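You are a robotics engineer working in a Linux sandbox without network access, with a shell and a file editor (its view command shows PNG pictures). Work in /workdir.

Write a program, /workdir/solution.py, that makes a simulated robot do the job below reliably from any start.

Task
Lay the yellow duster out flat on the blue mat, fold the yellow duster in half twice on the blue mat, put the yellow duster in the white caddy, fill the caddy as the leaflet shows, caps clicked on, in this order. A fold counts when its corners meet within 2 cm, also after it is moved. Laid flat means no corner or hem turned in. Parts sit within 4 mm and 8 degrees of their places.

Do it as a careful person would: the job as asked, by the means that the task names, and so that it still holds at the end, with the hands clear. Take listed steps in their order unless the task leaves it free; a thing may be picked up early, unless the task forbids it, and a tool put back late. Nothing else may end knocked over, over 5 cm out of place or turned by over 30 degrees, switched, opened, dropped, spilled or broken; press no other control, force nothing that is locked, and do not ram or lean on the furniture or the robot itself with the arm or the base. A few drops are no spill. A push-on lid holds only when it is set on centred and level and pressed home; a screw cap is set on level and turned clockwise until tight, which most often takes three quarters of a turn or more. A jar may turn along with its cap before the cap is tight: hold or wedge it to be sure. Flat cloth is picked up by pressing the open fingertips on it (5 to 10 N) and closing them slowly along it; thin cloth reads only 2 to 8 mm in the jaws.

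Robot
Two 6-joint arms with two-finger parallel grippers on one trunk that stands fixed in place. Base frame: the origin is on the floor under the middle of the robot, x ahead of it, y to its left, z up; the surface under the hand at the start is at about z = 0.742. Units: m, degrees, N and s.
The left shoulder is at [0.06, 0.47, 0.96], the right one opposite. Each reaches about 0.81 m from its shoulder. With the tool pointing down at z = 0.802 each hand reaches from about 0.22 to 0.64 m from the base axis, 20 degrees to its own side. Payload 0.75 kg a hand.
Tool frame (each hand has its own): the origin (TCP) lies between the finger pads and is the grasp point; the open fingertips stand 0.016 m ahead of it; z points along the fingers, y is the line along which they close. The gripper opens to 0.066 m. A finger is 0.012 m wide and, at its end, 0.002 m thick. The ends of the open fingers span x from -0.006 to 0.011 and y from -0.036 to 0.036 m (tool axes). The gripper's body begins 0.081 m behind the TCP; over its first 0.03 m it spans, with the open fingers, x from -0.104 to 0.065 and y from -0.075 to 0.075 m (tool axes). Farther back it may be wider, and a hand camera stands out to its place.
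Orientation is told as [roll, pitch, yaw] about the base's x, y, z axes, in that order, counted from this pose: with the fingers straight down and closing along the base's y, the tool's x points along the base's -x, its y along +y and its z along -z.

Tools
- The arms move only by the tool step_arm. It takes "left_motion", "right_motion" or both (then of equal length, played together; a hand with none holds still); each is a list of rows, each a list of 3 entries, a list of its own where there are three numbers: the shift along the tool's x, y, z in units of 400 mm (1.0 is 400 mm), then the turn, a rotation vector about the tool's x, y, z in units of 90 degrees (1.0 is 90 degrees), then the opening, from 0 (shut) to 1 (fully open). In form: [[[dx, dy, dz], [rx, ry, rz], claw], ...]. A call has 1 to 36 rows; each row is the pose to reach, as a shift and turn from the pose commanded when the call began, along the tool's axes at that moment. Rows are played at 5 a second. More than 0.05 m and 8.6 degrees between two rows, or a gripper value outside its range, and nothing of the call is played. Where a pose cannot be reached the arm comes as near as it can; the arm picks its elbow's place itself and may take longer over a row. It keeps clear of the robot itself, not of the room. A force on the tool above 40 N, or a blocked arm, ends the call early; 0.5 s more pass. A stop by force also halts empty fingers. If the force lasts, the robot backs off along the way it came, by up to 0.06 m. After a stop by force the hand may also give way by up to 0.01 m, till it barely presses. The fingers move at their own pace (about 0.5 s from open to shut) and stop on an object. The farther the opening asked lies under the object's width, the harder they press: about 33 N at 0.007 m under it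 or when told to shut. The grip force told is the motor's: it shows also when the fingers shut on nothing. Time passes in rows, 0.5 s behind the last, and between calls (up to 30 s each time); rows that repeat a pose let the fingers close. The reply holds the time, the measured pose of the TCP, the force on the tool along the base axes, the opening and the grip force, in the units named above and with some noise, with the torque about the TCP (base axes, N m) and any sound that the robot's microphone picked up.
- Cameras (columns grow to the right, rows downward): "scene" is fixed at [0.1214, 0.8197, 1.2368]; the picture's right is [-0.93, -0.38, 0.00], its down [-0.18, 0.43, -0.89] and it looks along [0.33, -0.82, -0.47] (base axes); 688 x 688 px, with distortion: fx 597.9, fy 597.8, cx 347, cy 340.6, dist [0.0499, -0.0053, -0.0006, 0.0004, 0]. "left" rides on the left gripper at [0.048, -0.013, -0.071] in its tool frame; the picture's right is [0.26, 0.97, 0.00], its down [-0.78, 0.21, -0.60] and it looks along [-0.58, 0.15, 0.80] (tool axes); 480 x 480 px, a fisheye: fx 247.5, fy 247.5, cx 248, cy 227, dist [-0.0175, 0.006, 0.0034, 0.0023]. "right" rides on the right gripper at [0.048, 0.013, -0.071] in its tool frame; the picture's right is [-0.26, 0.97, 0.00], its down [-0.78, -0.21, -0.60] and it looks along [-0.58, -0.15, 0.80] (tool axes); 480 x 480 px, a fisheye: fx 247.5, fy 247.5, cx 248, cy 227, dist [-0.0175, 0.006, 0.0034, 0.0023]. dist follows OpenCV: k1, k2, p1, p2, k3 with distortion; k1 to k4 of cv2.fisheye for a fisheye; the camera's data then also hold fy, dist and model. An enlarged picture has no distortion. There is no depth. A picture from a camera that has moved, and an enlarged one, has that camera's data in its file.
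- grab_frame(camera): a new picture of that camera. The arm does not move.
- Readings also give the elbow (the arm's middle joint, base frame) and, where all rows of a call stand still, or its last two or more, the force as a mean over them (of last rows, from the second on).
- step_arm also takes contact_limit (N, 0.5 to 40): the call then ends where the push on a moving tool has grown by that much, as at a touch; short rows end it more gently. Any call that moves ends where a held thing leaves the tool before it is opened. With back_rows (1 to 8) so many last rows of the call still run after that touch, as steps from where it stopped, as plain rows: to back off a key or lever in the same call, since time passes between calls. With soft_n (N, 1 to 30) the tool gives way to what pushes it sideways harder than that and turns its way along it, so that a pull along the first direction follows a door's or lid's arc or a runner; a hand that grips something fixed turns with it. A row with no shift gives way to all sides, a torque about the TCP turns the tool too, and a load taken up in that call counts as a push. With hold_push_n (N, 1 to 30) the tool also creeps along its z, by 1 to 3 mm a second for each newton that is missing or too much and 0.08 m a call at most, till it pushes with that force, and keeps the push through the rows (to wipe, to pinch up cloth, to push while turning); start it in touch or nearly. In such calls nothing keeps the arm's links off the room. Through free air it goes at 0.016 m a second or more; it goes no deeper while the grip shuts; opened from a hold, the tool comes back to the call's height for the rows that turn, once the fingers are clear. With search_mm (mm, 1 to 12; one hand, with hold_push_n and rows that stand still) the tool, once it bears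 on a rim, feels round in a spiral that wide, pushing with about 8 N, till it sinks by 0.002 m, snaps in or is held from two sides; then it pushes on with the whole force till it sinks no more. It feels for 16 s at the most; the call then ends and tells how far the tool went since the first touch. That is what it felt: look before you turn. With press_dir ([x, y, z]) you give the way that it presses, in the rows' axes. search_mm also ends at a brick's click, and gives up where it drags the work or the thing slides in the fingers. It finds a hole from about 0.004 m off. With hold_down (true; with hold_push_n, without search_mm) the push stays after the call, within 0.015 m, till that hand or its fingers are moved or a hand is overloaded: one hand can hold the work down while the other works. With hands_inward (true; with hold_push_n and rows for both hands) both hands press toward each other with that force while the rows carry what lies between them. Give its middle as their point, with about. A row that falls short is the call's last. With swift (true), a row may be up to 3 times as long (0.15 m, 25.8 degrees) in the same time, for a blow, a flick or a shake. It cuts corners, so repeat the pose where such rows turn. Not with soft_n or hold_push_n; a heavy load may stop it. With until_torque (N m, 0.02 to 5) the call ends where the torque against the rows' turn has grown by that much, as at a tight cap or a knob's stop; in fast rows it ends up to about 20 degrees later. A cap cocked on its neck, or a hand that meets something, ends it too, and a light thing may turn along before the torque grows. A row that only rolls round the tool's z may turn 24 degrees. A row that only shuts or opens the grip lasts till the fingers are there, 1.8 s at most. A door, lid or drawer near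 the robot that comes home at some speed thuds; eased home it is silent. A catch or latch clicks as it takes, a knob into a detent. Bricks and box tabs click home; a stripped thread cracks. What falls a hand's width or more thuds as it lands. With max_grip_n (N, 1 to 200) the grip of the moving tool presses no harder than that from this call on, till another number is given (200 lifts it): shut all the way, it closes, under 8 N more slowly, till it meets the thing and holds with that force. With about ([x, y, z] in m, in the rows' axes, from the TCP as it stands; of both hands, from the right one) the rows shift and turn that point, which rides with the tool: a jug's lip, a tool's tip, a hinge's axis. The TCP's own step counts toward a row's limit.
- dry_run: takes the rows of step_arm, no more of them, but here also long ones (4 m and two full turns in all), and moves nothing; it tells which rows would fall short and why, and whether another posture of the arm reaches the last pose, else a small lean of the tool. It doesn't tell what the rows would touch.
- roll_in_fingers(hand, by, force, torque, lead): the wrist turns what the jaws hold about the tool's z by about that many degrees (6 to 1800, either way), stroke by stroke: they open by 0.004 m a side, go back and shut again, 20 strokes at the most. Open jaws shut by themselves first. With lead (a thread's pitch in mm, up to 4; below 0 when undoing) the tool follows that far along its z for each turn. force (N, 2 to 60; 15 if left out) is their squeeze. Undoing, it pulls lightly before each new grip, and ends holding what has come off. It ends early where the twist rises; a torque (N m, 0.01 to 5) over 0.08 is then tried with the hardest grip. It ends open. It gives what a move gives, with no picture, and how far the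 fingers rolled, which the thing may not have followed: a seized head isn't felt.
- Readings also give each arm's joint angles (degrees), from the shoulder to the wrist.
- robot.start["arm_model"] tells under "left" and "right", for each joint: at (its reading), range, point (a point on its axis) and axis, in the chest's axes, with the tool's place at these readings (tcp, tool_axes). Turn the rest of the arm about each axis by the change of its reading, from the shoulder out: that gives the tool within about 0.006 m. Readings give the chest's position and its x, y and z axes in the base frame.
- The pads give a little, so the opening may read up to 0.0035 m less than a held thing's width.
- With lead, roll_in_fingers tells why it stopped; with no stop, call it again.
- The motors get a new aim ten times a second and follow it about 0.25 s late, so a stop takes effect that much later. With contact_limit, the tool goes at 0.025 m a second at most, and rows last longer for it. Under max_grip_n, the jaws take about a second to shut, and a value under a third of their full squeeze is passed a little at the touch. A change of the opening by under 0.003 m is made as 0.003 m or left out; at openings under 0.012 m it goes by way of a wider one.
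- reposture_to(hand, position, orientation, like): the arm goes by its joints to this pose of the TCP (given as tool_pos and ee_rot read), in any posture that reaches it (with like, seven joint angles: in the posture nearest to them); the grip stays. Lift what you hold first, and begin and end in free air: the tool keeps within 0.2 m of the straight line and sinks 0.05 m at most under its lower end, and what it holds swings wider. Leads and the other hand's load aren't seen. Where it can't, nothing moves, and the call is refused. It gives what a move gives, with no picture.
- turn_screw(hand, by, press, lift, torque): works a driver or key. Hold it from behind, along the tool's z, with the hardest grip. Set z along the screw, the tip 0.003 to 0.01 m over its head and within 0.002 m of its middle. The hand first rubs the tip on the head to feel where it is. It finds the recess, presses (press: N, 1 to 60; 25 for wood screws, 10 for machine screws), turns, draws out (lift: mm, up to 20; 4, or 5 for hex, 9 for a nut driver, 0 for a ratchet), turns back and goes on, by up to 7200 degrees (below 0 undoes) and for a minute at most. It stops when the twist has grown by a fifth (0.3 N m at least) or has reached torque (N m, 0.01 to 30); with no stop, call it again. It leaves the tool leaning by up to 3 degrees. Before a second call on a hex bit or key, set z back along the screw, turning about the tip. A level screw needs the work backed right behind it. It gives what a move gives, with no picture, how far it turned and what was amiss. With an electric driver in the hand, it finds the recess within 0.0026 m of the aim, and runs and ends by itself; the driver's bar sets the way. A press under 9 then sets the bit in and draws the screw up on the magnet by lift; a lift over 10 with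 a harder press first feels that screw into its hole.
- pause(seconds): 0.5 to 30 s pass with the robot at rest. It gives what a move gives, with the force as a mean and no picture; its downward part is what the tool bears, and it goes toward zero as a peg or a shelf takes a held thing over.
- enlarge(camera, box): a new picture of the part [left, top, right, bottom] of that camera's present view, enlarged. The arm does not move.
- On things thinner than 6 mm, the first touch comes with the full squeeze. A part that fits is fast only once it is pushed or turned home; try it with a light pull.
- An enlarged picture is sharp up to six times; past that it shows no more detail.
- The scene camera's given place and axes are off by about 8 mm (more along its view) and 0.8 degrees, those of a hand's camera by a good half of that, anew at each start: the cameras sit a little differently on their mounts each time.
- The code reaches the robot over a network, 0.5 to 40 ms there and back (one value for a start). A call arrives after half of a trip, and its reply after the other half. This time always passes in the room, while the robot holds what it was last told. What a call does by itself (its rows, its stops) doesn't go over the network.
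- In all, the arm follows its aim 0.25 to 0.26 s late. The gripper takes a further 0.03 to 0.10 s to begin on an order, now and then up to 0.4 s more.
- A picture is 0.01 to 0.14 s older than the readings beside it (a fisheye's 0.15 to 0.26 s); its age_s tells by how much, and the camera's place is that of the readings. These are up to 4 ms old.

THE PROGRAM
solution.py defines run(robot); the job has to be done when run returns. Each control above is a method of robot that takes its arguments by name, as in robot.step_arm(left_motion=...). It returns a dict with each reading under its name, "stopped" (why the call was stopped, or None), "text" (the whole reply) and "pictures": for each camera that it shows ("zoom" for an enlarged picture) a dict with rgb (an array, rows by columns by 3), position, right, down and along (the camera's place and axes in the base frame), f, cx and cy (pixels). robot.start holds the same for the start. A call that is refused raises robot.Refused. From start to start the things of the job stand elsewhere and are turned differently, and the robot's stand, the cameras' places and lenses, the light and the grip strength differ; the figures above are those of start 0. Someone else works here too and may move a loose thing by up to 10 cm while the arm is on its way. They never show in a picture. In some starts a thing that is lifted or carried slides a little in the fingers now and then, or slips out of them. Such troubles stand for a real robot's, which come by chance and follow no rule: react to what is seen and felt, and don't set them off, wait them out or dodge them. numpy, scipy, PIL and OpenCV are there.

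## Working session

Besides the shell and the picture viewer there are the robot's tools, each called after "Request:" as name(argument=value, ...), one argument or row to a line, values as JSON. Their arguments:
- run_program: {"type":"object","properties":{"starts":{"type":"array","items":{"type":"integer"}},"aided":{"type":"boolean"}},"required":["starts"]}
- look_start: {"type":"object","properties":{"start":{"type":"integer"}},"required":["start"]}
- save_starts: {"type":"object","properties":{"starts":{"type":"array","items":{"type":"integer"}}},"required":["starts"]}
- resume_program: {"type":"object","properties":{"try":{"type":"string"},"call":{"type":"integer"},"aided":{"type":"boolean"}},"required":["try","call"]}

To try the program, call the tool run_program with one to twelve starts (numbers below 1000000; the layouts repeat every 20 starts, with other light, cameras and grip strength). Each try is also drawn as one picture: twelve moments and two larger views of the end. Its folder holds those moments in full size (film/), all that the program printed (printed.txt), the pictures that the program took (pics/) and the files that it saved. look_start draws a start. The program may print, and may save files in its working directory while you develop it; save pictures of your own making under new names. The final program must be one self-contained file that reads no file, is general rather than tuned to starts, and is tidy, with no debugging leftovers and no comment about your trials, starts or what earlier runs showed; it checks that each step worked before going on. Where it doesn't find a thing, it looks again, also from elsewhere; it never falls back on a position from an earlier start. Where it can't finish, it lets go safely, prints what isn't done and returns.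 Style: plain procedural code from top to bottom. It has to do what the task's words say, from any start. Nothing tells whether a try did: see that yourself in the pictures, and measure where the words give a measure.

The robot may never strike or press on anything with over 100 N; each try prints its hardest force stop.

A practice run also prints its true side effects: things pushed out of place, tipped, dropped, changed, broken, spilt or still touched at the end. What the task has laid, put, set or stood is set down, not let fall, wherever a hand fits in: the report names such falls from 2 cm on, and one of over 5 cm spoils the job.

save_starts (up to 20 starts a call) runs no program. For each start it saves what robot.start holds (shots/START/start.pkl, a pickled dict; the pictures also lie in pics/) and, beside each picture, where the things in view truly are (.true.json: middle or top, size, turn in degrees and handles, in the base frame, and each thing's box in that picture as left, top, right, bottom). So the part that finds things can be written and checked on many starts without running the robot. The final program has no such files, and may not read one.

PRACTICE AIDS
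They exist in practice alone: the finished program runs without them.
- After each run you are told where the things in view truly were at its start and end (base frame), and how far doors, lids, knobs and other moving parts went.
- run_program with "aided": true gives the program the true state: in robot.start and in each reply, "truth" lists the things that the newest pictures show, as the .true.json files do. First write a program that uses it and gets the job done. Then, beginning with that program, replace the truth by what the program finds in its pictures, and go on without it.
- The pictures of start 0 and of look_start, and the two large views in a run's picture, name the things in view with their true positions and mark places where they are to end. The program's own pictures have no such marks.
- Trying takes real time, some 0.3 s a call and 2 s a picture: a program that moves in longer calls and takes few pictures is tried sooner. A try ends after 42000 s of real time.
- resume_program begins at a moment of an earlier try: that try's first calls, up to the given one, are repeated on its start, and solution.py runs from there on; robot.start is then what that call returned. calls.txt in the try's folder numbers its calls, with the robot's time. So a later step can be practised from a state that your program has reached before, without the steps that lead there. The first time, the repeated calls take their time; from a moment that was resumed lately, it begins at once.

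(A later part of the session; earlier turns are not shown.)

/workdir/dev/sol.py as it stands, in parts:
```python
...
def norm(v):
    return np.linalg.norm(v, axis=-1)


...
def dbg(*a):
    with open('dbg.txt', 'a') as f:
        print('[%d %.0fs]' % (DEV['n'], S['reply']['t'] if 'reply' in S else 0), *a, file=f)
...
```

Request:
run_program(
  starts=[5560,5561,5562,5563,5564,5566,5568,5569,5572,5574,5577,5578],
  aided=true,
)

```text
start 5560: the program ran to its end; ended at 800 s after 543 calls; force stops 0; side effects: none; picture: runs/061_start5560/film.png
truly, at the start (base frame, m): yellow duster middle [0.327, 0.369, 0.758], its own corners [[0.385, 0.414, 0.741], [0.435, 0.328, 0.741], [0.224, 0.361, 0.745], [0.305, 0.459, 0.746]], 26% lying open; blue mat top [0.466, 0.01, 0.742], turned -90.0 degrees; white caddy top [0.419, -0.325, 0.745], turned -90.0 degrees; screen mist bottle middle [0.575, 0.375, 0.79], turned 123.0 degrees; swab tube middle [0.727, 0.25, 0.781], turned -96.0 degrees; lens brush middle [0.638, 0.394, 0.783], turned -24.0 degrees; air blower middle [0.509, 0.355, 0.797], turned -179.0 degrees; bottle cap middle [0.666, 0.273, 0.755], turned -170.0 degrees; tube cap middle [0.523, 0.292, 0.747], turned -34.0 degrees
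truly, at the end (base frame, m): yellow duster middle [0.38, -0.033, 0.748], its own corners [[0.312, 0.04, 0.745], [0.318, 0.043, 0.743], [0.311, 0.049, 0.749], [0.299, 0.048, 0.743]], 27% lying open; blue mat top [0.466, 0.01, 0.742], turned -90.0 degrees; white caddy top [0.419, -0.325, 0.745], turned -90.0 degrees; screen mist bottle middle [0.575, 0.375, 0.79], turned 123.0 degrees; swab tube middle [0.727, 0.25, 0.781], turned -96.0 degrees; lens brush middle [0.638, 0.394, 0.783], turned -24.0 degrees; air blower middle [0.509, 0.355, 0.797], turned -179.0 degrees; bottle cap middle [0.666, 0.273, 0.755], turned -170.0 degrees; tube cap middle [0.523, 0.292, 0.747], turned -34.0 degrees; green plug middle [0.312, -0.52, 0.745], turned -90.0 degrees; white caddy middle [0.456, -0.325, 0.755], turned -90.0 degrees; orange plug middle [0.314, -0.565, 0.744], turned -90.0 degrees; green lead middle [0.446, -0.521, 0.742]; orange lead middle [0.446, -0.565, 0.742]; yellow plug middle [0.314, -0.61, 0.745], turned -90.0 degrees; yellow lead middle [0.446, -0.61, 0.742]
Stopped: time. Not in place: duster, bottle, tube, brush, blower, bottle cap, tube cap.

start 5561: the program ran to its end; ended at 803 s after 540 calls; force stops 0; side effects: none; picture: runs/061_start5561/film.png
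truly, at the start (base frame, m): yellow duster middle [0.426, 0.451, 0.761], its own corners [[0.469, 0.486, 0.741], [0.521, 0.429, 0.743], [0.393, 0.472, 0.794], [0.363, 0.538, 0.742]], 19% lying open; blue mat top [0.566, 0.11, 0.742], turned -90.0 degrees; white caddy top [0.519, -0.225, 0.745], turned -90.0 degrees; screen mist bottle middle [0.572, 0.397, 0.79], turned 58.0 degrees; swab tube middle [0.649, 0.429, 0.781], turned -156.0 degrees; lens brush middle [0.647, 0.493, 0.783], turned -173.0 degrees; air blower middle [0.757, 0.528, 0.797], turned -164.0 degrees; bottle cap middle [0.671, 0.367, 0.755], turned 152.0 degrees; tube cap middle [0.742, 0.429, 0.747], turned -61.0 degrees; white caddy middle [0.556, -0.225, 0.755], turned -90.0 degrees
truly, at the end (base frame, m): yellow duster middle [0.435, 0.076, 0.749], its own corners [[0.333, 0.12, 0.753], [0.343, 0.14, 0.747], [0.358, 0.134, 0.743], [0.396, 0.127, 0.743]], 27% lying open; blue mat top [0.566, 0.11, 0.742], turned -90.0 degrees; white caddy top [0.519, -0.226, 0.745], turned -90.0 degrees; screen mist bottle middle [0.572, 0.397, 0.79], turned 58.0 degrees; swab tube middle [0.649, 0.429, 0.781], turned -156.0 degrees; lens brush middle [0.647, 0.493, 0.783], turned -173.0 degrees; air blower middle [0.757, 0.528, 0.797], turned -164.0 degrees; bottle cap middle [0.671, 0.367, 0.755], turned 152.0 degrees; tube cap middle [0.742, 0.429, 0.747], turned -61.0 degrees; green plug middle [0.412, -0.42, 0.745], turned -90.0 degrees; orange plug middle [0.415, -0.465, 0.744], turned -90.0 degrees; yellow plug middle [0.414, -0.51, 0.745], turned -90.0 degrees; green lead middle [0.546, -0.42, 0.742]; orange lead middle [0.546, -0.465, 0.742]; yellow lead middle [0.546, -0.51, 0.742]; white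 caddy middle [0.556, -0.226, 0.755], turned -90.0 degrees
Stopped: time. Not in place: duster, bottle, tube, brush, blower, bottle cap, tube cap.

start 5562: the program ran to its end; ended at 717 s after 437 calls; force stops 0; side effects: none; picture: runs/061_start5562/film.png
truly, at the start (base frame, m): yellow duster middle [0.333, 0.437, 0.762], its own corners [[0.374, 0.48, 0.741], [0.429, 0.407, 0.744], [0.313, 0.464, 0.794], [0.295, 0.524, 0.741]], 19% lying open; blue mat top [0.466, 0.11, 0.742], turned -90.0 degrees; white caddy top [0.419, -0.225, 0.745], turned -90.0 degrees; screen mist bottle middle [0.646, 0.475, 0.79], turned 6.0 degrees; swab tube middle [0.575, 0.372, 0.781], turned 16.0 degrees; lens brush middle [0.633, 0.334, 0.783], turned 28.0 degrees; air blower middle [0.488, 0.477, 0.797], turned 88.0 degrees; bottle cap middle [0.544, 0.458, 0.755], turned -107.0 degrees; tube cap middle [0.505, 0.374, 0.747], turned -125.0 degrees; white caddy middle [0.456, -0.225, 0.755], turned -90.0 degrees
truly, at the end (base frame, m): yellow duster middle [0.451, 0.097, 0.744], its own corners [[0.6, 0.261, 0.747], [0.601, -0.046, 0.755], [0.296, -0.063, 0.753], [0.288, 0.244, 0.743]], 98% lying open; blue mat top [0.466, 0.11, 0.742], turned -90.0 degrees; white caddy top [0.419, -0.225, 0.745], turned -90.0 degrees; screen mist bottle middle [0.646, 0.475, 0.79], turned 6.0 degrees; swab tube middle [0.575, 0.372, 0.781], turned 16.0 degrees; lens brush middle [0.633, 0.334, 0.783], turned 28.0 degrees; air blower middle [0.488, 0.477, 0.797], turned 88.0 degrees; bottle cap middle [0.544, 0.458, 0.755], turned -107.0 degrees; tube cap middle [0.505, 0.374, 0.747], turned -125.0 degrees; green plug middle [0.312, -0.42, 0.745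], turned -90.0 degrees; orange plug middle [0.314, -0.465, 0.744], turned -90.0 degrees; yellow plug middle [0.314, -0.51, 0.745], turned -90.0 degrees; green lead middle [0.446, -0.421, 0.742]; orange lead middle [0.446, -0.465, 0.742]; yellow lead middle [0.446, -0.51, 0.742]; white caddy middle [0.456, -0.225, 0.755], turned -90.0 degrees
Stopped: the duster does not lie flat. Not in place: duster, bottle, tube, brush, blower, bottle cap, tube cap.

start 5563: the program ran to its end; ended at 830 s after 555 calls; force stops 1, the hardest at 41 N; side effects: none; picture: runs/061_start5563/film.png
truly, at the start (base frame, m): yellow duster middle [0.422, 0.28, 0.762], its own corners [[0.469, 0.311, 0.741], [0.525, 0.252, 0.741], [0.406, 0.3, 0.795], [0.402, 0.372, 0.741]], 20% lying open; blue mat top [0.566, -0.04, 0.742], turned -90.0 degrees; white caddy top [0.519, -0.375, 0.745], turned -90.0 degrees; screen mist bottle middle [0.756, 0.314, 0.79], turned -126.0 degrees; swab tube middle [0.642, 0.286, 0.781], turned -137.0 degrees; lens brush middle [0.555, 0.211, 0.783], turned -132.0 degrees; air blower middle [0.572, 0.415, 0.797], turned -18.0 degrees; bottle cap middle [0.634, 0.339, 0.755], turned -23.0 degrees; tube cap middle [0.559, 0.297, 0.747], turned -67.0 degrees; white caddy middle [0.556, -0.375, 0.755], turned -90.0 degrees
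truly, at the end (base frame, m): yellow duster middle [0.535, -0.37, 0.753], its own corners [[0.47, -0.283, 0.751], [0.492, -0.275, 0.756], [0.467, -0.289, 0.746], [0.488, -0.288, 0.746]], 25% lying open; blue mat top [0.566, -0.04, 0.742], turned -90.0 degrees; white caddy top [0.519, -0.375, 0.745], turned -90.0 degrees; screen mist bottle middle [0.756, 0.314, 0.79], turned -126.0 degrees; swab tube middle [0.642, 0.286, 0.781], turned -137.0 degrees; lens brush middle [0.555, 0.211, 0.783], turned -132.0 degrees; air blower middle [0.572, 0.415, 0.797], turned -18.0 degrees; bottle cap middle [0.634, 0.339, 0.755], turned -23.0 degrees; tube cap middle [0.559, 0.297, 0.747], turned -67.0 degrees; green plug middle [0.412, -0.57, 0.745], turned -90.0 degrees; white caddy middle [0.556, -0.375, 0.755], turned -90.0 degrees; orange plug middle [0.415, -0.615, 0.744], turned -90.0 degrees; yellow plug middle [0.414, -0.66, 0.745], turned -90.0 degrees; green lead middle [0.546, -0.57, 0.742]; orange lead middle [0.546, -0.615, 0.742]
Stopped: time. Not in place: duster, bottle, tube, brush, blower, bottle cap, tube cap.

start 5564: the program ran to its end; ended at 630 s after 414 calls; force stops 0; side effects: none; picture: runs/061_start5564/film.png
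truly, at the start (base frame, m): yellow duster middle [0.377, 0.344, 0.763], its own corners [[0.417, 0.397, 0.741], [0.471, 0.322, 0.741], [0.352, 0.367, 0.794], [0.338, 0.429, 0.741]], 18% lying open; blue mat top [0.516, 0.01, 0.742], turned -90.0 degrees; white caddy top [0.469, -0.325, 0.745], turned -90.0 degrees; screen mist bottle middle [0.608, 0.275, 0.79], turned 16.0 degrees; swab tube middle [0.449, 0.261, 0.781], turned 13.0 degrees; lens brush middle [0.52, 0.33, 0.783], turned -29.0 degrees; air blower middle [0.712, 0.345, 0.797], turned 56.0 degrees; bottle cap middle [0.636, 0.366, 0.755], turned 69.0 degrees; tube cap middle [0.582, 0.41, 0.747], turned -145.0 degrees
truly, at the end (base frame, m): yellow duster middle [0.471, -0.32, 0.75], its own corners [[0.399, -0.249, 0.746], [0.397, -0.242, 0.751], [0.398, -0.239, 0.751], [0.407, -0.241, 0.754]], 25% lying open; blue mat top [0.516, 0.01, 0.742], turned -90.0 degrees; white caddy top [0.469, -0.325, 0.745], turned -90.0 degrees; screen mist bottle middle [0.608, 0.275, 0.79], turned 16.0 degrees; swab tube middle [0.449, 0.261, 0.781], turned 13.0 degrees; lens brush middle [0.52, 0.33, 0.783], turned -29.0 degrees; air blower middle [0.712, 0.345, 0.797], turned 56.0 degrees; bottle cap middle [0.636, 0.366, 0.755], turned 69.0 degrees; tube cap middle [0.582, 0.41, 0.747], turned -145.0 degrees; green plug middle [0.362, -0.52, 0.745], turned -90.0 degrees; orange plug middle [0.365, -0.565, 0.744], turned -90.0 degrees; white caddy middle [0.506, -0.325, 0.755], turned -90.0 degrees; yellow plug middle [0.364, -0.61, 0.745], turned -90.0 degrees; green lead middle [0.496, -0.52, 0.742]; orange lead middle [0.496, -0.565, 0.742]; yellow lead middle [0.496, -0.61, 0.742]
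Stopped: time. Not in place: duster, bottle, tube, brush, blower, bottle cap, tube cap.

start 5566: the program ran to its end; ended at 749 s after 505 calls; force stops 2, the hardest at 40 N; side effects: none; picture: runs/061_start5566/film.png
truly, at the start (base frame, m): yellow duster middle [0.377, 0.298, 0.763], its own corners [[0.417, 0.361, 0.741], [0.469, 0.269, 0.741], [0.351, 0.322, 0.791], [0.288, 0.343, 0.741]], 20% lying open; blue mat top [0.516, -0.04, 0.742], turned -90.0 degrees; white caddy top [0.469, -0.375, 0.745], turned -90.0 degrees; screen mist bottle middle [0.701, 0.258, 0.79], turned -175.0 degrees; swab tube middle [0.556, 0.229, 0.781], turned -33.0 degrees; lens brush middle [0.522, 0.295, 0.783], turned -158.0 degrees; air blower middle [0.624, 0.235, 0.797], turned -145.0 degrees; bottle cap middle [0.701, 0.357, 0.755], turned 58.0 degrees; tube cap middle [0.592, 0.299, 0.747], turned -160.0 degrees
truly, at the end (base frame, m): yellow duster middle [0.466, -0.383, 0.749], its own corners [[0.392, -0.308, 0.748], [0.391, -0.306, 0.75], [0.393, -0.306, 0.756], [0.39, -0.316, 0.746]], 26% lying open; blue mat top [0.516, -0.04, 0.742], turned -90.0 degrees; white caddy top [0.469, -0.375, 0.745], turned -90.0 degrees; screen mist bottle middle [0.701, 0.258, 0.79], turned -175.0 degrees; swab tube middle [0.556, 0.229, 0.781], turned -33.0 degrees; lens brush middle [0.522, 0.295, 0.783], turned -158.0 degrees; air blower middle [0.624, 0.235, 0.797], turned -145.0 degrees; bottle cap middle [0.701, 0.357, 0.755], turned 58.0 degrees; tube cap middle [0.592, 0.299, 0.747], turned -160.0 degrees; green plug middle [0.362, -0.57, 0.745], turned -90.0 degrees; white caddy middle [0.506, -0.375, 0.755], turned -90.0 degrees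; orange plug middle [0.365, -0.615, 0.744], turned -90.0 degrees; green lead middle [0.496, -0.57, 0.742]; yellow plug middle [0.364, -0.66, 0.745], turned -90.0 degrees; orange lead middle [0.496, -0.615, 0.742]; yellow lead middle [0.496, -0.66, 0.742]
Stopped: time. Not in place: duster, bottle, tube, brush, blower, bottle cap, tube cap.

start 5568: the program ran to its end; ended at 720 s after 456 calls; force stops 0; side effects: none; picture: runs/061_start5568/film.png
truly, at the start (base frame, m): yellow duster middle [0.329, 0.267, 0.76], its own corners [[0.38, 0.299, 0.741], [0.428, 0.242, 0.743], [0.284, 0.29, 0.787], [0.293, 0.365, 0.741]], 20% lying open; blue mat top [0.466, -0.09, 0.742], turned -90.0 degrees; white caddy top [0.419, -0.425, 0.745], turned -90.0 degrees; screen mist bottle middle [0.674, 0.309, 0.79], turned 121.0 degrees; swab tube middle [0.469, 0.2, 0.781], turned 88.0 degrees; lens brush middle [0.621, 0.323, 0.783], turned -102.0 degrees; air blower middle [0.605, 0.249, 0.797], turned 89.0 degrees; bottle cap middle [0.714, 0.254, 0.755], turned -151.0 degrees; tube cap middle [0.583, 0.164, 0.747], turned -101.0 degrees
truly, at the end (base frame, m): yellow duster middle [0.449, -0.105, 0.744], its own corners [[0.291, 0.052, 0.746], [0.607, 0.05, 0.746], [0.604, -0.266, 0.743], [0.288, -0.26, 0.743]], 97% lying open; blue mat top [0.466, -0.09, 0.742], turned -90.0 degrees; white caddy top [0.419, -0.425, 0.745], turned -90.0 degrees; screen mist bottle middle [0.674, 0.309, 0.79], turned 121.0 degrees; swab tube middle [0.469, 0.2, 0.781], turned 88.0 degrees; lens brush middle [0.621, 0.323, 0.783], turned -102.0 degrees; air blower middle [0.605, 0.249, 0.797], turned 89.0 degrees; bottle cap middle [0.714, 0.254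, 0.755], turned -151.0 degrees; tube cap middle [0.583, 0.164, 0.747], turned -101.0 degrees; white caddy middle [0.456, -0.425, 0.755], turned -90.0 degrees; green plug middle [0.312, -0.62, 0.745], turned -90.0 degrees; green lead middle [0.446, -0.621, 0.742]; orange plug middle [0.314, -0.665, 0.744], turned -90.0 degrees; orange lead middle [0.446, -0.665, 0.742]; yellow plug middle [0.314, -0.71, 0.745], turned -90.0 degrees; green plug middle [0.58, -0.62, 0.745], turned -90.0 degrees
Stopped: the duster does not lie flat. Not in place: duster, bottle, tube, brush, blower, bottle cap, tube cap.

start 5569: the program ran to its end; ended at 705 s after 450 calls; force stops 0; side effects: none; picture: runs/061_start5569/film.png
truly, at the start (base frame, m): yellow duster middle [0.384, 0.365, 0.762], its own corners [[0.45, 0.443, 0.742], [0.481, 0.326, 0.741], [0.329, 0.384, 0.778], [0.327, 0.454, 0.741]], 21% lying open; blue mat top [0.516, 0.01, 0.742], turned -90.0 degrees; white caddy top [0.469, -0.325, 0.745], turned -90.0 degrees; screen mist bottle middle [0.621, 0.29, 0.79], turned 157.0 degrees; swab tube middle [0.716, 0.288, 0.781], turned 123.0 degrees; lens brush middle [0.511, 0.352, 0.783], turned 109.0 degrees; air blower middle [0.696, 0.416, 0.797], turned 129.0 degrees; bottle cap middle [0.605, 0.409, 0.755], turned 113.0 degrees; tube cap middle [0.543, 0.305, 0.747], turned -71.0 degrees; white caddy middle [0.506, -0.325, 0.755], turned -90.0 degrees
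truly, at the end (base frame, m): yellow duster middle [0.476, -0.017, 0.746], its own corners [[0.618, -0.177, 0.747], [0.627, 0.138, 0.75], [0.326, 0.141, 0.747], [0.318, -0.155, 0.743]], 89% lying open; blue mat top [0.516, 0.01, 0.742], turned -90.0 degrees; white caddy top [0.469, -0.325, 0.745], turned -90.0 degrees; screen mist bottle middle [0.621, 0.29, 0.79], turned 157.0 degrees; swab tube middle [0.716, 0.288, 0.781], turned 123.0 degrees; lens brush middle [0.511, 0.352, 0.783], turned 109.0 degrees; air blower middle [0.696, 0.416, 0.797], turned 129.0 degrees; bottle cap middle [0.605, 0.409, 0.755], turned 113.0 degrees; tube cap middle [0.543, 0.305, 0.747], turned -71.0 degrees; green plug middle [0.362, -0.52, 0.745], turned -90.0 degrees; orange plug middle [0.364, -0.565, 0.744], turned -90.0 degrees; white caddy middle [0.506, -0.325, 0.755], turned -90.0 degrees; green lead middle [0.496, -0.521, 0.742]; yellow plug middle [0.364, -0.61, 0.745], turned -90.0 degrees; orange lead middle [0.496, -0.565, 0.742]; yellow lead middle [0.496, -0.61, 0.742]
Stopped: the duster does not lie flat. Not in place: duster, bottle, tube, brush, blower, bottle cap, tube cap.

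start 5572: the program ran to its end; ended at 656 s after 427 calls; force stops 0; side effects: none; picture: runs/061_start5572/film.png
truly, at the start (base frame, m): yellow duster middle [0.324, 0.448, 0.757], its own corners [[0.375, 0.491, 0.741], [0.434, 0.437, 0.741], [0.258, 0.448, 0.741], [0.286, 0.546, 0.741]], 26% lying open; blue mat top [0.466, 0.11, 0.742], turned -90.0 degrees; white caddy top [0.419, -0.225, 0.745], turned -90.0 degrees; screen mist bottle middle [0.476, 0.442, 0.79], turned -44.0 degrees; swab tube middle [0.631, 0.5, 0.781], turned 171.0 degrees; lens brush middle [0.702, 0.44, 0.783], turned -3.0 degrees; air blower middle [0.565, 0.443, 0.797], turned -157.0 degrees; bottle cap middle [0.733, 0.329, 0.755], turned 178.0 degrees; tube cap middle [0.553, 0.359, 0.747], turned -178.0 degrees; white caddy middle [0.456, -0.225, 0.755], turned -90.0 degrees
truly, at the end (base frame, m): yellow duster middle [0.418, 0.066, 0.754], its own corners [[0.341, 0.105, 0.749], [0.335, 0.135, 0.744], [0.396, 0.147, 0.747], [0.397, 0.106, 0.743]], 27% lying open; blue mat top [0.466, 0.11, 0.742], turned -90.0 degrees; white caddy top [0.419, -0.225, 0.745], turned -90.0 degrees; screen mist bottle middle [0.476, 0.442, 0.79], turned -44.0 degrees; swab tube middle [0.631, 0.5, 0.781], turned 171.0 degrees; lens brush middle [0.702, 0.44, 0.783], turned -3.0 degrees; air blower middle [0.565, 0.443, 0.797], turned -157.0 degrees; bottle cap middle [0.733, 0.329, 0.755], turned 178.0 degrees; tube cap middle [0.553, 0.359, 0.747], turned -178.0 degrees; green plug middle [0.312, -0.42, 0.745], turned -90.0 degrees; orange plug middle [0.314, -0.465, 0.744], turned -90.0 degrees; yellow plug middle [0.314, -0.51, 0.745], turned -90.0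 degrees; green lead middle [0.446, -0.421, 0.742]; orange lead middle [0.446, -0.465, 0.742]; yellow lead middle [0.446, -0.51, 0.742]; white caddy middle [0.456, -0.225, 0.755], turned -90.0 degrees
Stopped: time. Not in place: duster, bottle, tube, brush, blower, bottle cap, tube cap.

start 5574: the program ran to its end; ended at 727 s after 469 calls; force stops 0; side effects: none; picture: runs/061_start5574/film.png
truly, at the start (base frame, m): yellow duster middle [0.344, 0.231, 0.762], its own corners [[0.392, 0.272, 0.741], [0.441, 0.188, 0.741], [0.317, 0.243, 0.795], [0.328, 0.332, 0.741]], 21% lying open; blue mat top [0.466, -0.09, 0.742], turned -90.0 degrees; white caddy top [0.419, -0.425, 0.745], turned -90.0 degrees; screen mist bottle middle [0.552, 0.344, 0.79], turned -71.0 degrees; swab tube middle [0.777, 0.229, 0.781], turned 135.0 degrees; lens brush middle [0.6, 0.192, 0.783], turned -119.0 degrees; air blower middle [0.486, 0.246, 0.797], turned -171.0 degrees; bottle cap middle [0.696, 0.239, 0.755], turned -151.0 degrees; tube cap middle [0.609, 0.275, 0.747], turned -159.0 degrees; white caddy middle [0.456, -0.425, 0.755], turned -90.0 degrees; cleaning kit leaflet middle [0.818, -0.075, 0.873], turned -89.0 degrees
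truly, at the end (base frame, m): yellow duster middle [0.58, -0.082, 0.752], its own corners [[0.601, -0.259, 0.748], [0.612, -0.219, 0.751], [0.58, 0.024, 0.749], [0.434, -0.048, 0.745]], 39% lying open; blue mat top [0.466, -0.09, 0.742], turned -90.0 degrees; white caddy top [0.419, -0.425, 0.745], turned -90.0 degrees; screen mist bottle middle [0.552, 0.344, 0.79], turned -71.0 degrees; swab tube middle [0.777, 0.229, 0.781], turned 135.0 degrees; lens brush middle [0.6, 0.192, 0.783], turned -119.0 degrees; air blower middle [0.486, 0.246, 0.797], turned -171.0 degrees; bottle cap middle [0.696, 0.239, 0.755], turned -151.0 degrees; tube cap middle [0.609, 0.275, 0.747], turned -159.0 degrees; white caddy middle [0.456, -0.425, 0.755], turned -90.0 degrees; green plug middle [0.312, -0.62, 0.745], turned -90.0 degrees; green lead middle [0.446, -0.62, 0.742]; orange plug middle [0.315, -0.665, 0.744], turned -90.0 degrees; orange lead middle [0.446, -0.665, 0.742]; yellow plug middle [0.314, -0.71, 0.745], turned -90.0 degrees
Stopped: the duster does not lie flat. Not in place: duster, bottle, tube, brush, blower, bottle cap, tube cap.

start 5577: the program ran to its end; ended at 753 s after 470 calls; force stops 0; side effects: none; picture: runs/061_start5577/film.png
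truly, at the start (base frame, m): yellow duster middle [0.367, 0.277, 0.766], its own corners [[0.42, 0.317, 0.741], [0.465, 0.242, 0.741], [0.327, 0.285, 0.802], [0.314, 0.368, 0.741]], 20% lying open; blue mat top [0.516, -0.04, 0.742], turned -90.0 degrees; white caddy top [0.469, -0.375, 0.745], turned -90.0 degrees; screen mist bottle middle [0.608, 0.233, 0.79], turned -59.0 degrees; swab tube middle [0.736, 0.234, 0.781], turned -174.0 degrees; lens brush middle [0.691, 0.311, 0.783], turned 100.0 degrees; air blower middle [0.528, 0.382, 0.797], turned 180.0 degrees; bottle cap middle [0.498, 0.298, 0.755], turned -40.0 degrees; tube cap middle [0.668, 0.263, 0.747], turned 102.0 degrees; white caddy middle [0.506, -0.375, 0.755], turned -90.0 degrees
truly, at the end (base frame, m): yellow duster middle [0.404, -0.06, 0.745], its own corners [[0.302, -0.22, 0.744], [0.366, -0.213, 0.753], [0.366, 0.096, 0.749], [0.304, 0.097, 0.743]], 58% lying open; blue mat top [0.516, -0.04, 0.742], turned -90.0 degrees; white caddy top [0.469, -0.375, 0.745], turned -90.0 degrees; screen mist bottle middle [0.608, 0.233, 0.79], turned -59.0 degrees; swab tube middle [0.736, 0.234, 0.781], turned -174.0 degrees; lens brush middle [0.691, 0.311, 0.783], turned 100.0 degrees; air blower middle [0.528, 0.382, 0.797], turned 180.0 degrees; bottle cap middle [0.498, 0.298, 0.755], turned -40.0 degrees; tube cap middle [0.668, 0.263, 0.747], turned 102.0 degrees; green plug middle [0.362, -0.57, 0.745], turned -90.0 degrees; white caddy middle [0.506, -0.375, 0.755], turned -90.0 degrees; orange plug middle [0.364, -0.615, 0.744], turned -90.0 degrees; green lead middle [0.496, -0.571, 0.742]; yellow plug middle [0.364, -0.66, 0.745], turned -90.0 degrees; orange lead middle [0.496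, -0.615, 0.742]; yellow lead middle [0.496, -0.66, 0.742]
Stopped: time. Not in place: duster, bottle, tube, brush, blower, bottle cap, tube cap.

start 5578: the program ran to its end; ended at 849 s after 517 calls; force stops 0; side effects: none; picture: runs/061_start5578/film.png
truly, at the start (base frame, m): yellow duster middle [0.383, 0.427, 0.762], its own corners [[0.428, 0.474, 0.741], [0.484, 0.411, 0.749], [0.354, 0.445, 0.794], [0.36, 0.485, 0.741]], 19% lying open; blue mat top [0.516, 0.06, 0.742], turned -90.0 degrees; white caddy top [0.469, -0.275, 0.745], turned -90.0 degrees; screen mist bottle middle [0.712, 0.445, 0.79], turned -162.0 degrees; swab tube middle [0.558, 0.332, 0.781], turned 174.0 degrees; lens brush middle [0.601, 0.416, 0.783], turned 165.0 degrees; air blower middle [0.519, 0.178, 0.799], turned 40.0 degrees; bottle cap middle [0.625, 0.319, 0.755], turned -180.0 degrees; tube cap middle [0.758, 0.378, 0.747], turned 131.0 degrees
truly, at the end (base frame, m): yellow duster middle [0.472, -0.271, 0.751], its own corners [[0.42, -0.196, 0.746], [0.398, -0.192, 0.746], [0.39, -0.191, 0.746], [0.4, -0.2, 0.751]], 27% lying open; blue mat top [0.516, 0.06, 0.742], turned -90.0 degrees; white caddy top [0.469, -0.275, 0.745], turned -90.0 degrees; screen mist bottle middle [0.712, 0.445, 0.79], turned -162.0 degrees; swab tube middle [0.558, 0.332, 0.781], turned 174.0 degrees; lens brush middle [0.601, 0.416, 0.783], turned 165.0 degrees; air blower middle [0.465, 0.346, 0.797], turned 56.0 degrees; bottle cap middle [0.625, 0.319, 0.755], turned -180.0 degrees; tube cap middle [0.758, 0.378, 0.747], turned 131.0 degrees; green plug middle [0.362, -0.47, 0.745], turned -90.0 degrees; orange plug middle [0.364, -0.515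, 0.744], turned -90.0 degrees; yellow plug middle [0.364, -0.56, 0.745], turned -90.0 degrees; green lead middle [0.496, -0.471, 0.742]; orange lead middle [0.496, -0.515, 0.742]; white caddy middle [0.506, -0.275, 0.755], turned -90.0 degrees; yellow lead middle [0.496, -0.56, 0.742]
Stopped: time. Not in place: duster, bottle, tube, brush, blower, bottle cap, tube cap.
```

```bash
cd /workdir; python3 dev/stat19.py '061_*' | cut -c1-330; grep -h "STOP" runs/061_*/dbg.txt
```

```text
5560
   r0 27,6,2,5,20,1 F@241 0.98 | F 27,0 27,1 [180,323] | A 1,-5 -5,-5 [162,327] b2 b8 w3.9 w3.9/9.4 | F2 2,-3 -6,8 -1,7 z9 =13 [168,164] | E2 2,-3 -6,7 -2,7 z7 =12 [169,164] | TY 1,-4 -5,8 -8,-2 z8 =13 [170,168] -> True@378
   r1 42,12,2,9,20,1 F@682 0.98 | F 41,5 45,2 [180,327] | A 3,-6 -2,-7 [160,325] b4 b11 b6 w2.7 w3.1/8.2 | F2 6,3 -12,8 -1,9 z6 =18 [174,163] | E2 6,3 -13,8 -1,9 z6 =19 [176,165] -> False@797 END=19  wall 5084
5561
   r0 42,12,2,5,20,1 F@441 0.97 | F 52,13 33,-4 [183,321] | A 15,-5 -25,-27 [172,340] -> False@513
   r1 42,12,7,9,20,1 F@701 0.99 | F 44,2 35,-5 [180,324] | A 2,-8 -7,-12 [164,327] b0 b8 w3.2 w8.8/3.2 | F2 38,-7 -15,6 -25,-14 z10 =64 [194,160] -> False@800 END=64  wall 5224
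5562
   r0 42,12,7,5,20,1 F@257 0.99 | F 47,-7 28,-7 [182,329] | A 4,-6 -3,-8 [163,327] b2 b6 w2.5 w9.8/3.1 | F2 8,1 -7,13 0,12 z6 =19 [170,166] | E2 8,1 -6,15 1,13 z5 =19 [173,166] | TY 6,-2 -4,17 1,2 z7 =21 [169,171] -> False@413 END=444  wall 5025
5563
   r0 27,6,7,5,20,1 F@306 0.99 | F 29,1 31,0 [182,320] | A 0,-4 4,-6 [163,323] b6 w0 w0/8.9 w2.3 | F2 21,0 18,5 32,7 z15 =35 [183,159] -> False@398
   r1 27,6,2,9,20,1 F@637 0.98 | F 27,-3 31,1 [181,324] | A 4,-7 -18,-10 [160,323] b1 b9 w4 w4/9.3 | F2 19,11 22,27 14,27 z8 =34 [172,160] | E2 19,11 22,26 2,25 z2 =34 [170,164] | NT 19,11 22,26 2,23 z1 =34 [170,161] | TY 21,1 25,14 3,6 z10 =30 [172,169] -> False@828 END=30  wall 5537
5564
   r0 27,6,2,9,20,1 F@293 0.97 | F 42,13 63,8 [190,329] | A 42,13 63,8 -> False@323
   r1 42,12,2,5,20,1 F@476 0.98 | F 63,-10 29,-12 [191,330] | A 5,-5 -2,-6 [161,327] b4 b13 b5 b9 w3.1 w3.4/8.6 | F2 2,-6 1,2 11,5 z7 =15 [165,165] | E2 2,-6 1,2 11,5 z6 =15 [168,166] | TY 2,-7 1,3 10,1 z8 =13 [163,162] -> True@627 END=13  wall 4305
5566
   r0 42,12,2,9,20,1 F@248 0.99 | F 34,5 29,-2 [178,323] | A 0,-2 -5,-6 [163,326] b0 b5 b8 w0 w0/8.9 w1.8 | F2 7,0 -1,3 10,5 z14 =17 [165,164] | E2 7,0 -3,3 4,5 z11 =12 [168,165] | NT 7,0 -3,3 2,0 z12 =13 [168,164] | NT 7,0 -3,3 2,0 z11 =12 [168,162] | NT 7,0 -3,3 1,0 z11 =12 [169,162] -> False@439
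   r1 42,12,7,5,20,1 F@624 0.98 | F 29,-3 30,-2 [179,321] | A 2,-6 0,-7 [164,327] b8 w3.7 w3.7/8.7 | F2 0,-11 -1,4 1,4 z9 =17 [161,166] | E2 0,-11 -1,4 1,5 z8 =17 [163,165] | TY -2,-8 -1,2 1,2 z10 =14 [160,163] -> True@746 END=14  wall 4748
5568
   r0 42,12,7,9,20,1 F@272 0.98 | F 52,-3 28,-5 [178,322] | A 2,-4 0,-5 [162,324] b2 b11 b6 w3.9 w3.9/8.7 | F2 3,-9 1,4 0,2 z7 =14 [161,163] | E2 3,-9 1,4 0,2 z7 =14 [162,164] | TY 1,-9 1,2 0,0 z8 =13 [161,165] -> True@419 END=445  wall 4789
5569  wall 4519
5572
   r0 27,6,2,5,20,1 F@261 0.96 | F 29,0 28,0 [181,321] | A 2,-4 5,-6 [164,321] b7 w2.3 w9.2/2.3 | F2 8,2 -18,3 -10,2 z14 =27 [179,161] | E2 8,2 -18,3 -11,1 z10 =26 [181,162] -> False@343
   r1 42,12,2,9,20,1 F@552 1.0 | F 28,-12 14,-5 [177,324] | A 2,-6 0,-5 [162,323] b7 w2.1 w0/1.8 w11.5 | F2 -55,-3 -1,41 -63,28 z9 =69 [178,173] | E2 -56,-2 -1,41 -62,28 z6 =69 [178,171] -> False@654 END=69  wall 4626
5574
   r0 42,12,2,5,20,1 F@194 0.97 | F 29,-1 29,-4 [180,322] | A 2,-5 0,-8 [163,322] b2 b11 b5 b7 w4 w4/9.4 | F2 25,-33 56,10 102,-3 z5 =102 [167,164] -> False@306
   r1 42,12,7,9,20,1 F@459 1.0 | F 25,-5 29,-2 [177,321] | A 6,-2 1,-8 [164,322] b12 b8 w4.3 w4.3/9.7 | F2 4,-6 -5,3 5,4 z11 =15 [166,160] | E2 4,-6 -5,4 5,5 z8 =14 [166,162] | TY 3,-7 -5,3 -3,-5 z10 =15 [163,170] -> True@582 END=283  wall 5019
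5577
   r0 42,12,7,5,20,1 F@280 0.98 | F 32,1 28,1 [180,319] | A 4,-3 0,-4 [162,323] b4 b8 w3.4 w3.4/8.6 | F2 5,-3 -10,8 -5,7 z7 =18 [171,165] | E2 5,-3 -10,9 -5,7 z6 =19 [171,167] | TY 4,-2 -11,-2 -10,-6 z7 =16 [174,162] -> True@400
   r1 27,6,7,9,20,1 F@721 0.97 | F 64,7 62,-1 [193,322] | A 64,7 62,-1 -> False@750 END=322  wall 5238
5578
   r0 27,6,7,5,20,1 F@707 0.99 | F 29,1 28,-2 [180,322] | A 5,-4 1,-7 [164,325] b11 b8 w2.3 w9.7/2.3 | F2 21,-1 -3,-2 14,5 z6 =24 [166,163] | E2 23,1 -9,-2 4,7 z5 =32 [172,163] | TY 22,-4 -8,1 2,-8 z5 =30 [172,168] -> True@847 END=30  wall 5471
[72 112s] STOP stopped in row 4 (left hand): the force on the tool changed by as much as was asked; the commanded pose now lies on the row's line, as far along as the tool got
[240 356s] STOP stopped in row 6 (right hand): the held thing left the tool; the commanded pose is now the measured one
[278 423s] STOP stopped in row 7 (left hand): the force on the tool changed by as much as was asked; the commanded pose now lies on the row's line, as far along as the tool got
[403 616s] STOP stopped in row 6 (left hand): the force on the tool changed by as much as was asked; the commanded pose now lies on the row's line, as far along as the tool got
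[64 92s] STOP stopped in row 6 (left hand): the force on the tool changed by as much as was asked; the commanded pose now lies on the row's line, as far along as the tool got
[83 122s] STOP stopped in row 4 (left hand): the force on the tool changed by as much as was asked; the commanded pose now lies on the row's line, as far along as the tool got
[179 284s] STOP stopped in row 5 (left hand): the force on the tool changed by as much as was asked; the commanded pose now lies on the row's line, as far along as the tool got
[193 308s] STOP stopped in row 3 (right hand): the held thing left the tool; the commanded pose is now the measured one
[345 523s] STOP stopped in row 3 (left hand): the held thing left the tool; the commanded pose is now the measured one
[354 538s] STOP stopped in row 4 (left hand): the force on the tool changed by as much as was asked; the commanded pose now lies on the row's line, as far along as the tool got
[367 563s] STOP stopped in row 3 (left hand): the held thing left the tool; the commanded pose is now the measured one
[389 602s] STOP stopped in row 5 (left hand): the force on the tool changed by as much as was asked; the commanded pose now lies on the row's line, as far along as the tool got
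[529 788s] STOP stopped in row 12 (left hand): the held thing left the tool; the commanded pose is now the measured one
[79 128s] STOP stopped in row 5 (left hand): the force on the tool changed by as much as was asked; the commanded pose now lies on the row's line, as far along as the tool got
[92 154s] STOP stopped in row 3 (right hand): the held thing left the tool; the commanded pose is now the measured one
[114 189s] STOP stopped in row 5 (left hand): the force on the tool changed by as much as was asked; the commanded pose now lies on the row's line, as far along as the tool got
[162 269s] STOP stopped in row 3 (right hand): the held thing left the tool; the commanded pose is now the measured one
[254 390s] STOP stopped in row 6 (right hand): the held thing left the tool; the commanded pose is now the measured one
[292 462s] STOP stopped in row 7 (left hand): the force on the tool changed by as much as was asked; the commanded pose now lies on the row's line, as far along as the tool got
[314 502s] STOP stopped in row 11 (left hand): the force on the tool changed by as much as was asked; the commanded pose now lies on the row's line, as far along as the tool got
[355 576s] STOP stopped in row 7 (left hand): the force on the tool changed by as much as was asked; the commanded pose now lies on the row's line, as far along as the tool got
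[376 613s] STOP stopped in row 4 (left hand): the force on the tool changed by as much as was asked; the commanded pose now lies on the row's line, as far along as the tool got
[63 91s] STOP stopped in row 10 (right hand): the force on the tool changed by as much as was asked; the commanded pose now lies on the row's line, as far along as the tool got
[79 120s] STOP stopped in row 10 (right hand): the force on the tool changed by as much as was asked; the commanded pose now lies on the row's line, as far along as the tool got
[95 150s] STOP stopped in row 5 (right hand): the force on the tool changed by as much as was asked; the commanded pose now lies on the row's line, as far along as the tool got
[144 237s] STOP stopped in row 5 (right hand): the force on the tool changed by as much as was asked; the commanded pose now lies on the row's line, as far along as the tool got
[242 372s] STOP stopped in row 3 (left hand): the held thing left the tool; the commanded pose is now the measured one
[283 440s] STOP stopped in row 21 (right hand): the force on the tool changed by as much as was asked; the commanded pose now lies on the row's line, as far along as the tool got
[314 502s] STOP stopped in row 5 (right hand): the force on the tool changed by as much as was asked; the commanded pose now lies on the row's line, as far along as the tool got
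[327 524s] STOP stopped in row 3 (left hand): the held thing left the tool; the commanded pose is now the measured one
[336 539s] STOP stopped in row 5 (right hand): the force on the tool changed by as much as was asked; the commanded pose now lies on the row's line, as far along as the tool got
[527 790s] STOP stopped in row 6 (right hand): the force on the tool passed its limit at 41 N (the readings are from after the stop); the commanded pose is now the measured one
[70 111s] STOP stopped in row 3 (right hand): the held thing left the tool; the commanded pose is now the measured one
[79 126s] STOP stopped in row 5 (right hand): the force on the tool changed by as much as was asked; the commanded pose now lies on the row's line, as far along as the tool got
[95 154s] STOP stopped in row 4 (left hand): the force on the tool changed by as much as was asked; the commanded pose now lies on the row's line, as far along as the tool got
[117 196s] STOP stopped in row 6 (right hand): the force on the tool changed by as much as was asked; the commanded pose now lies on the row's line, as far along as the tool got
[132 224s] STOP stopped in row 5 (left hand): the force on the tool changed by as much as was asked; the commanded pose now lies on the row's line, as far along as the tool got
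[203 335s] STOP stopped in row 3 (left hand): the held thing left the tool; the commanded pose is now the measured one
[212 349s] STOP stopped in row 4 (left hand): the force on the tool changed by as much as was asked; the commanded pose now lies on the row's line, as far along as the tool got
[228 378s] STOP stopped in row 4 (left hand): the force on the tool changed by as much as was asked; the commanded pose now lies on the row's line, as far along as the tool got
[244 406s] STOP stopped in row 4 (right hand): the force on the tool changed by as much as was asked; the commanded pose now lies on the row's line, as far along as the tool got
[79 124s] STOP stopped in row 6 (right hand): the force on the tool changed by as much as was asked; the commanded pose now lies on the row's line, as far along as the tool got
[231 330s] STOP stopped in row 3 (left hand): the held thing left the tool; the commanded pose is now the measured one
[273 386s] STOP stopped in row 4 (right hand): the force on the tool passed its limit at 40 N (the readings are from after the stop); the commanded pose is now the measured one
[291 411s] STOP stopped in row 4 (right hand): the held thing left the tool; the commanded pose is now the measured one
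[304 426s] STOP stopped in row 4 (right hand): the force on the tool passed its limit at 40 N (the readings are from after the stop); the commanded pose is now the measured one
[334 473s] STOP stopped in row 11 (left hand): the held thing left the tool; the commanded pose is now the measured one
[370 544s] STOP stopped in row 5 (right hand): the force on the tool changed by as much as was asked; the commanded pose now lies on the row's line, as far along as the tool got
[487 724s] STOP stopped in row 6 (right hand): the held thing left the tool; the commanded pose is now the measured one
[57 88s] STOP stopped in row 12 (right hand): the force on the tool changed by as much as was asked; the commanded pose now lies on the row's line, as far along as the tool got
[74 119s] STOP stopped in row 4 (right hand): the force on the tool changed by as much as was asked; the commanded pose now lies on the row's line, as far along as the tool got
[90 148s] STOP stopped in row 4 (right hand): the force on the tool changed by as much as was asked; the commanded pose now lies on the row's line, as far along as the tool got
[123 206s] STOP stopped in row 5 (right hand): the force on the tool changed by as much as was asked; the commanded pose now lies on the row's line, as far along as the tool got
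[315 490s] STOP stopped in row 3 (left hand): the held thing left the tool; the commanded pose is now the measured one
[324 506s] STOP stopped in row 5 (right hand): the force on the tool changed by as much as was asked; the commanded pose now lies on the row's line, as far along as the tool got
[346 549s] STOP stopped in row 5 (right hand): the force on the tool changed by as much as was asked; the commanded pose now lies on the row's line, as far along as the tool got
[359 569s] STOP stopped in row 3 (left hand): the held thing left the tool; the commanded pose is now the measured one
[376 595s] STOP stopped in row 4 (right hand): the force on the tool changed by as much as was asked; the commanded pose now lies on the row's line, as far along as the tool got
[73 112s] STOP stopped in row 4 (left hand): the force on the tool changed by as much as was asked; the commanded pose now lies on the row's line, as far along as the tool got
[407 638s] STOP stopped in row 3 (left hand): the held thing left the tool; the commanded pose is now the measured one
[424 662s] STOP stopped in row 5 (right hand): the force on the tool changed by as much as was asked; the commanded pose now lies on the row's line, as far along as the tool got
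[73 113s] STOP stopped in row 4 (left hand): the force on the tool changed by as much as was asked; the commanded pose now lies on the row's line, as far along as the tool got
[86 138s] STOP stopped in row 3 (left hand): the held thing left the tool; the commanded pose is now the measured one
[95 152s] STOP stopped in row 8 (left hand): the force on the tool changed by as much as was asked; the commanded pose now lies on the row's line, as far along as the tool got
[117 190s] STOP stopped in row 5 (left hand): the force on the tool changed by as much as was asked; the commanded pose now lies on the row's line, as far along as the tool got
[244 382s] STOP stopped in row 10 (left hand): the force on the tool changed by as much as was asked; the commanded pose now lies on the row's line, as far along as the tool got
[258 408s] STOP stopped in row 3 (left hand): the held thing left the tool; the commanded pose is now the measured one
[277 433s] STOP stopped in row 3 (left hand): the held thing left the tool; the commanded pose is now the measured one
[286 448s] STOP stopped in row 4 (left hand): the force on the tool changed by as much as was asked; the commanded pose now lies on the row's line, as far along as the tool got
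[299 470s] STOP stopped in row 3 (right hand): the held thing left the tool; the commanded pose is now the measured one
[308 484s] STOP stopped in row 4 (left hand): the force on the tool changed by as much as was asked; the commanded pose now lies on the row's line, as far along as the tool got
[397 614s] STOP stopped in row 3 (left hand): the held thing left the tool; the commanded pose is now the measured one
[64 96s] STOP stopped in row 9 (right hand): the force on the tool changed by as much as was asked; the commanded pose now lies on the row's line, as far along as the tool got
[81 128s] STOP stopped in row 5 (right hand): the force on the tool changed by as much as was asked; the commanded pose now lies on the row's line, as far along as the tool got
[195 278s] STOP stopped in row 10 (right hand): the held thing left the tool; the commanded pose is now the measured one
[245 371s] STOP stopped in row 3 (left hand): the held thing left the tool; the commanded pose is now the measured one
[254 385s] STOP stopped in row 4 (right hand): the force on the tool changed by as much as was asked; the commanded pose now lies on the row's line, as far along as the tool got
[413 627s] STOP stopped in row 7 (right hand): the force on the tool changed by as much as was asked; the commanded pose now lies on the row's line, as far along as the tool got
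[429 655s] STOP stopped in row 5 (right hand): the force on the tool changed by as much as was asked; the commanded pose now lies on the row's line, as far along as the tool got
[445 686s] STOP stopped in row 11 (right hand): the force on the tool changed by as much as was asked; the commanded pose now lies on the row's line, as far along as the tool got
[62 94s] STOP stopped in row 8 (right hand): the force on the tool changed by as much as was asked; the commanded pose now lies on the row's line, as far along as the tool got
[78 123s] STOP stopped in row 6 (left hand): the force on the tool changed by as much as was asked; the commanded pose now lies on the row's line, as far along as the tool got
[90 143s] STOP stopped in row 3 (right hand): the held thing left the tool; the commanded pose is now the measured one
[99 158s] STOP stopped in row 8 (right hand): the force on the tool changed by as much as was asked; the commanded pose now lies on the row's line, as far along as the tool got
[129 208s] STOP stopped in row 5 (right hand): the force on the tool changed by as much as was asked; the commanded pose now lies on the row's line, as far along as the tool got
[283 440s] STOP stopped in row 7 (left hand): the force on the tool changed by as much as was asked; the commanded pose now lies on the row's line, as far along as the tool got
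[299 468s] STOP stopped in row 5 (left hand): the force on the tool changed by as much as was asked; the commanded pose now lies on the row's line, as far along as the tool got
[315 496s] STOP stopped in row 5 (right hand): the force on the tool changed by as much as was asked; the commanded pose now lies on the row's line, as far along as the tool got
[331 524s] STOP stopped in row 4 (right hand): the force on the tool changed by as much as was asked; the commanded pose now lies on the row's line, as far along as the tool got
[347 552s] STOP stopped in row 6 (right hand): the force on the tool changed by as much as was asked; the commanded pose now lies on the row's line, as far along as the tool got
[363 580s] STOP stopped in row 5 (right hand): the force on the tool changed by as much as was asked; the commanded pose now lies on the row's line, as far along as the tool got
[411 666s] STOP stopped in row 9 (left hand): the force on the tool changed by as much as was asked; the commanded pose now lies on the row's line, as far along as the tool got
[84 129s] STOP stopped in row 7 (left hand): the force on the tool changed by as much as was asked; the commanded pose now lies on the row's line, as far along as the tool got
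[131 220s] STOP stopped in row 4 (left hand): the force on the tool changed by as much as was asked; the commanded pose now lies on the row's line, as far along as the tool got
[230 384s] STOP stopped in row 4 (left hand): the force on the tool changed by as much as was asked; the commanded pose now lies on the row's line, as far along as the tool got
[246 411s] STOP stopped in row 4 (left hand): the force on the tool changed by as much as was asked; the commanded pose now lies on the row's line, as far along as the tool got
[290 494s] STOP stopped in row 6 (left hand): the force on the tool changed by as much as was asked; the commanded pose now lies on the row's line, as far along as the tool got
[320 550s] STOP stopped in row 9 (left hand): the force on the tool changed by as much as was asked; the commanded pose now lies on the row's line, as far along as the tool got
[351 608s] STOP stopped in row 8 (left hand): the force on the tool changed by as much as was asked; the commanded pose now lies on the row's line, as far along as the tool got
[367 638s] STOP stopped in row 4 (left hand): the force on the tool changed by as much as was asked; the commanded pose now lies on the row's line, as far along as the tool got
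```

```bash
cd /workdir; python3 - <<'E'
import sys,re,glob,numpy as np
for d in sorted(glob.glob('runs/061_*')):
    s=''; o=None
    for l in open(d+'/dbg.txt'):
        t=re.match(r'\[(\d+) (\d+)s\] (.*)',l)
        if not t: continue
        n,_,r=t.groups()
        if r.startswith('ORDER'): o=eval(r[6:])
        if r.startswith('ROUND'): v=eval(r[r.index('{'):]); s+='\n%s L%d b%d'%(d[-4:],v['lean'],v['bias']*1000); on=False
        m=re.match(r'T (\w+) ([\d.]+) (\[[^\]]*\]) (\[\[.*\]\])',r)
        f=lambda v:'%d,%d'%tuple(v[:2])
        if m and o:
            C=np.array(eval(m[4]))[o]
            if m[1]=='ALIGNED': on=True; s+=' n'+n
            if m[1] in('ALIGNED','nipped','lifted'): s+=' | %s %s %s'%(m[1][0],f(C[0]-C[1]),f(C[3]-C[2]))
            if m[1]=='FOLD2': s+=' | F %s %s %s =%d'%(f(C[0]-C[1]),f(C[2]-C[1]),f(C[3]-C[1]),max(np.linalg.norm(a-b) for a in C for b in C)); on=False
        if o and on:
            if r.startswith('nip'): s+=' w'+'/'.join('%g'%round(float(x)*1000,1) for x in re.findall(r"\('\w', \d+, -?\d+, ([\d.]+)",l))
            if r.startswith('heel'): s+=' h'+r.split()[1]
            if r.startswith('hem'): s+=' b'+r.split()[-1]
    print(s,end='')
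E
```

```text
5560 L27 b2 n191 | A 1,-5 -5,-5 b2 b8 h5.0 w3.9 | n -1,0 -3,-1 w3.9/9.4 | l 9,-2 8,-2 | F 2,-3 -6,8 -1,7 =13
5560 L42 b2 n486 | A 3,-6 -2,-7 b4 b11 b6 h-4.0 h11.7 h-6.2 w2.7 | n 1,-2 2,1 w3.1/8.2 | l 8,-2 10,-2 | F 6,3 -12,8 -1,9 =18
5561 L42 b2 n340 | A 15,-5 -25,-27 w0/2.1 w2.4 w0/2.4 w0 w2.4/2.4
5561 L42 b7 n495 | A 2,-8 -7,-12 b0 b8 h-1.7 h7.7 h3.5 w3.2 | n 11,-14 -8,-18 w8.8/3.2 | l 18,-12 -7,-17 | F 38,-7 -15,6 -25,-14 =64
5562 L42 b7 n203 | A 4,-6 -3,-8 b2 b6 h2.7 h5.2 w2.5 | n -1,-3 0,-4 w9.8/3.1 | l 8,-3 8,-4 | F 8,1 -7,13 0,12 =19
5563 L27 b7 n220 | A 0,-4 4,-6 b6 h7.7 h-6.7 h4.0 w0 | n -1,-2 1,-12 w0/8.9 w2.3 | l 10,0 8,-6 | F 21,0 18,5 32,7 =35
5563 L27 b2 n463 | A 4,-7 -18,-10 b1 b9 h4.5 w4 | n 7,-16 -15,-4 w4/9.3 | l 15,-14 -6,-2 | F 19,11 22,27 14,27 =34
5564 L27 b2 n198 | A 42,13 63,8 w0/0 w2.1/2.6 w3.1/5.7 w2.9/2.9 w1.3/2.1
5564 L42 b2 n324 | A 5,-5 -2,-6 b4 b13 b5 b9 h4.2 h4.2 h4.2 w3.1 | n 3,0 0,-1 w3.4/8.6 | l 10,-1 12,3 | F 2,-6 1,2 11,5 =15
5566 L42 b2 n191 | A 0,-2 -5,-6 b0 b5 b8 h3.0 h8.7 h1.7 w0 | n 3,-4 -2,0 w0/8.9 w1.8 | l 11,-2 9,2 | F 7,0 -1,3 10,5 =17
5566 L42 b7 n440 | A 2,-6 0,-7 b8 h8.0 h3.5 h6.2 w3.7 | n -1,1 2,-1 w3.7/8.7 | l 4,0 3,0 | F 0,-11 -1,4 1,4 =17
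5568 L42 b7 n210 | A 2,-4 0,-5 b2 b11 b6 h2.5 h5.7 w3.9 | n 0,1 1,0 w3.9/8.7 | l 7,1 4,0 | F 3,-9 1,4 0,2 =14
5572 L27 b2 n190 | A 2,-4 5,-6 b7 h3.7 w2.3 | n 3,-6 3,-3 w9.2/2.3 | l 11,-6 5,-4 | F 8,2 -18,3 -10,2 =27
5572 L42 b2 n380 | A 2,-6 0,-5 b7 h-2.0 h5.2 w2.1 | n -12,26 -4,-12 w0/1.8 w11.5 | l -14,23 7,-13 | F -55,-3 -1,41 -63,28 =69
5574 L42 b2 n152 | A 2,-5 0,-8 b2 b11 b5 b7 h1.0 h3.7 w4 | n 0,3 3,-3 w4/9.4 | l 9,1 11,-4 | F 25,-33 56,10 102,-3 =102
5574 L42 b7 n329 | A 6,-2 1,-8 b12 b8 h2.2 h4.7 w4.3 | n 4,-3 5,3 w4.3/9.7 | l 9,-3 9,0 | F 4,-6 -5,3 5,4 =15
5577 L42 b7 n201 | A 4,-3 0,-4 b4 b8 h5.0 w3.4 | n 3,0 -2,-3 w3.4/8.6 | l 10,-1 8,-3 | F 5,-3 -10,8 -5,7 =18
5577 L27 b7 n469 | A 64,7 62,-1
5578 L27 b7 n445 | A 5,-4 1,-7 b11 b8 h0.5 h7.2 h2.7 w2.3 | n 7,-11 5,-2 w9.7/2.3 | l 17,-4 13,-1 | F 21,-1 -3,-2 14,5 =24
```

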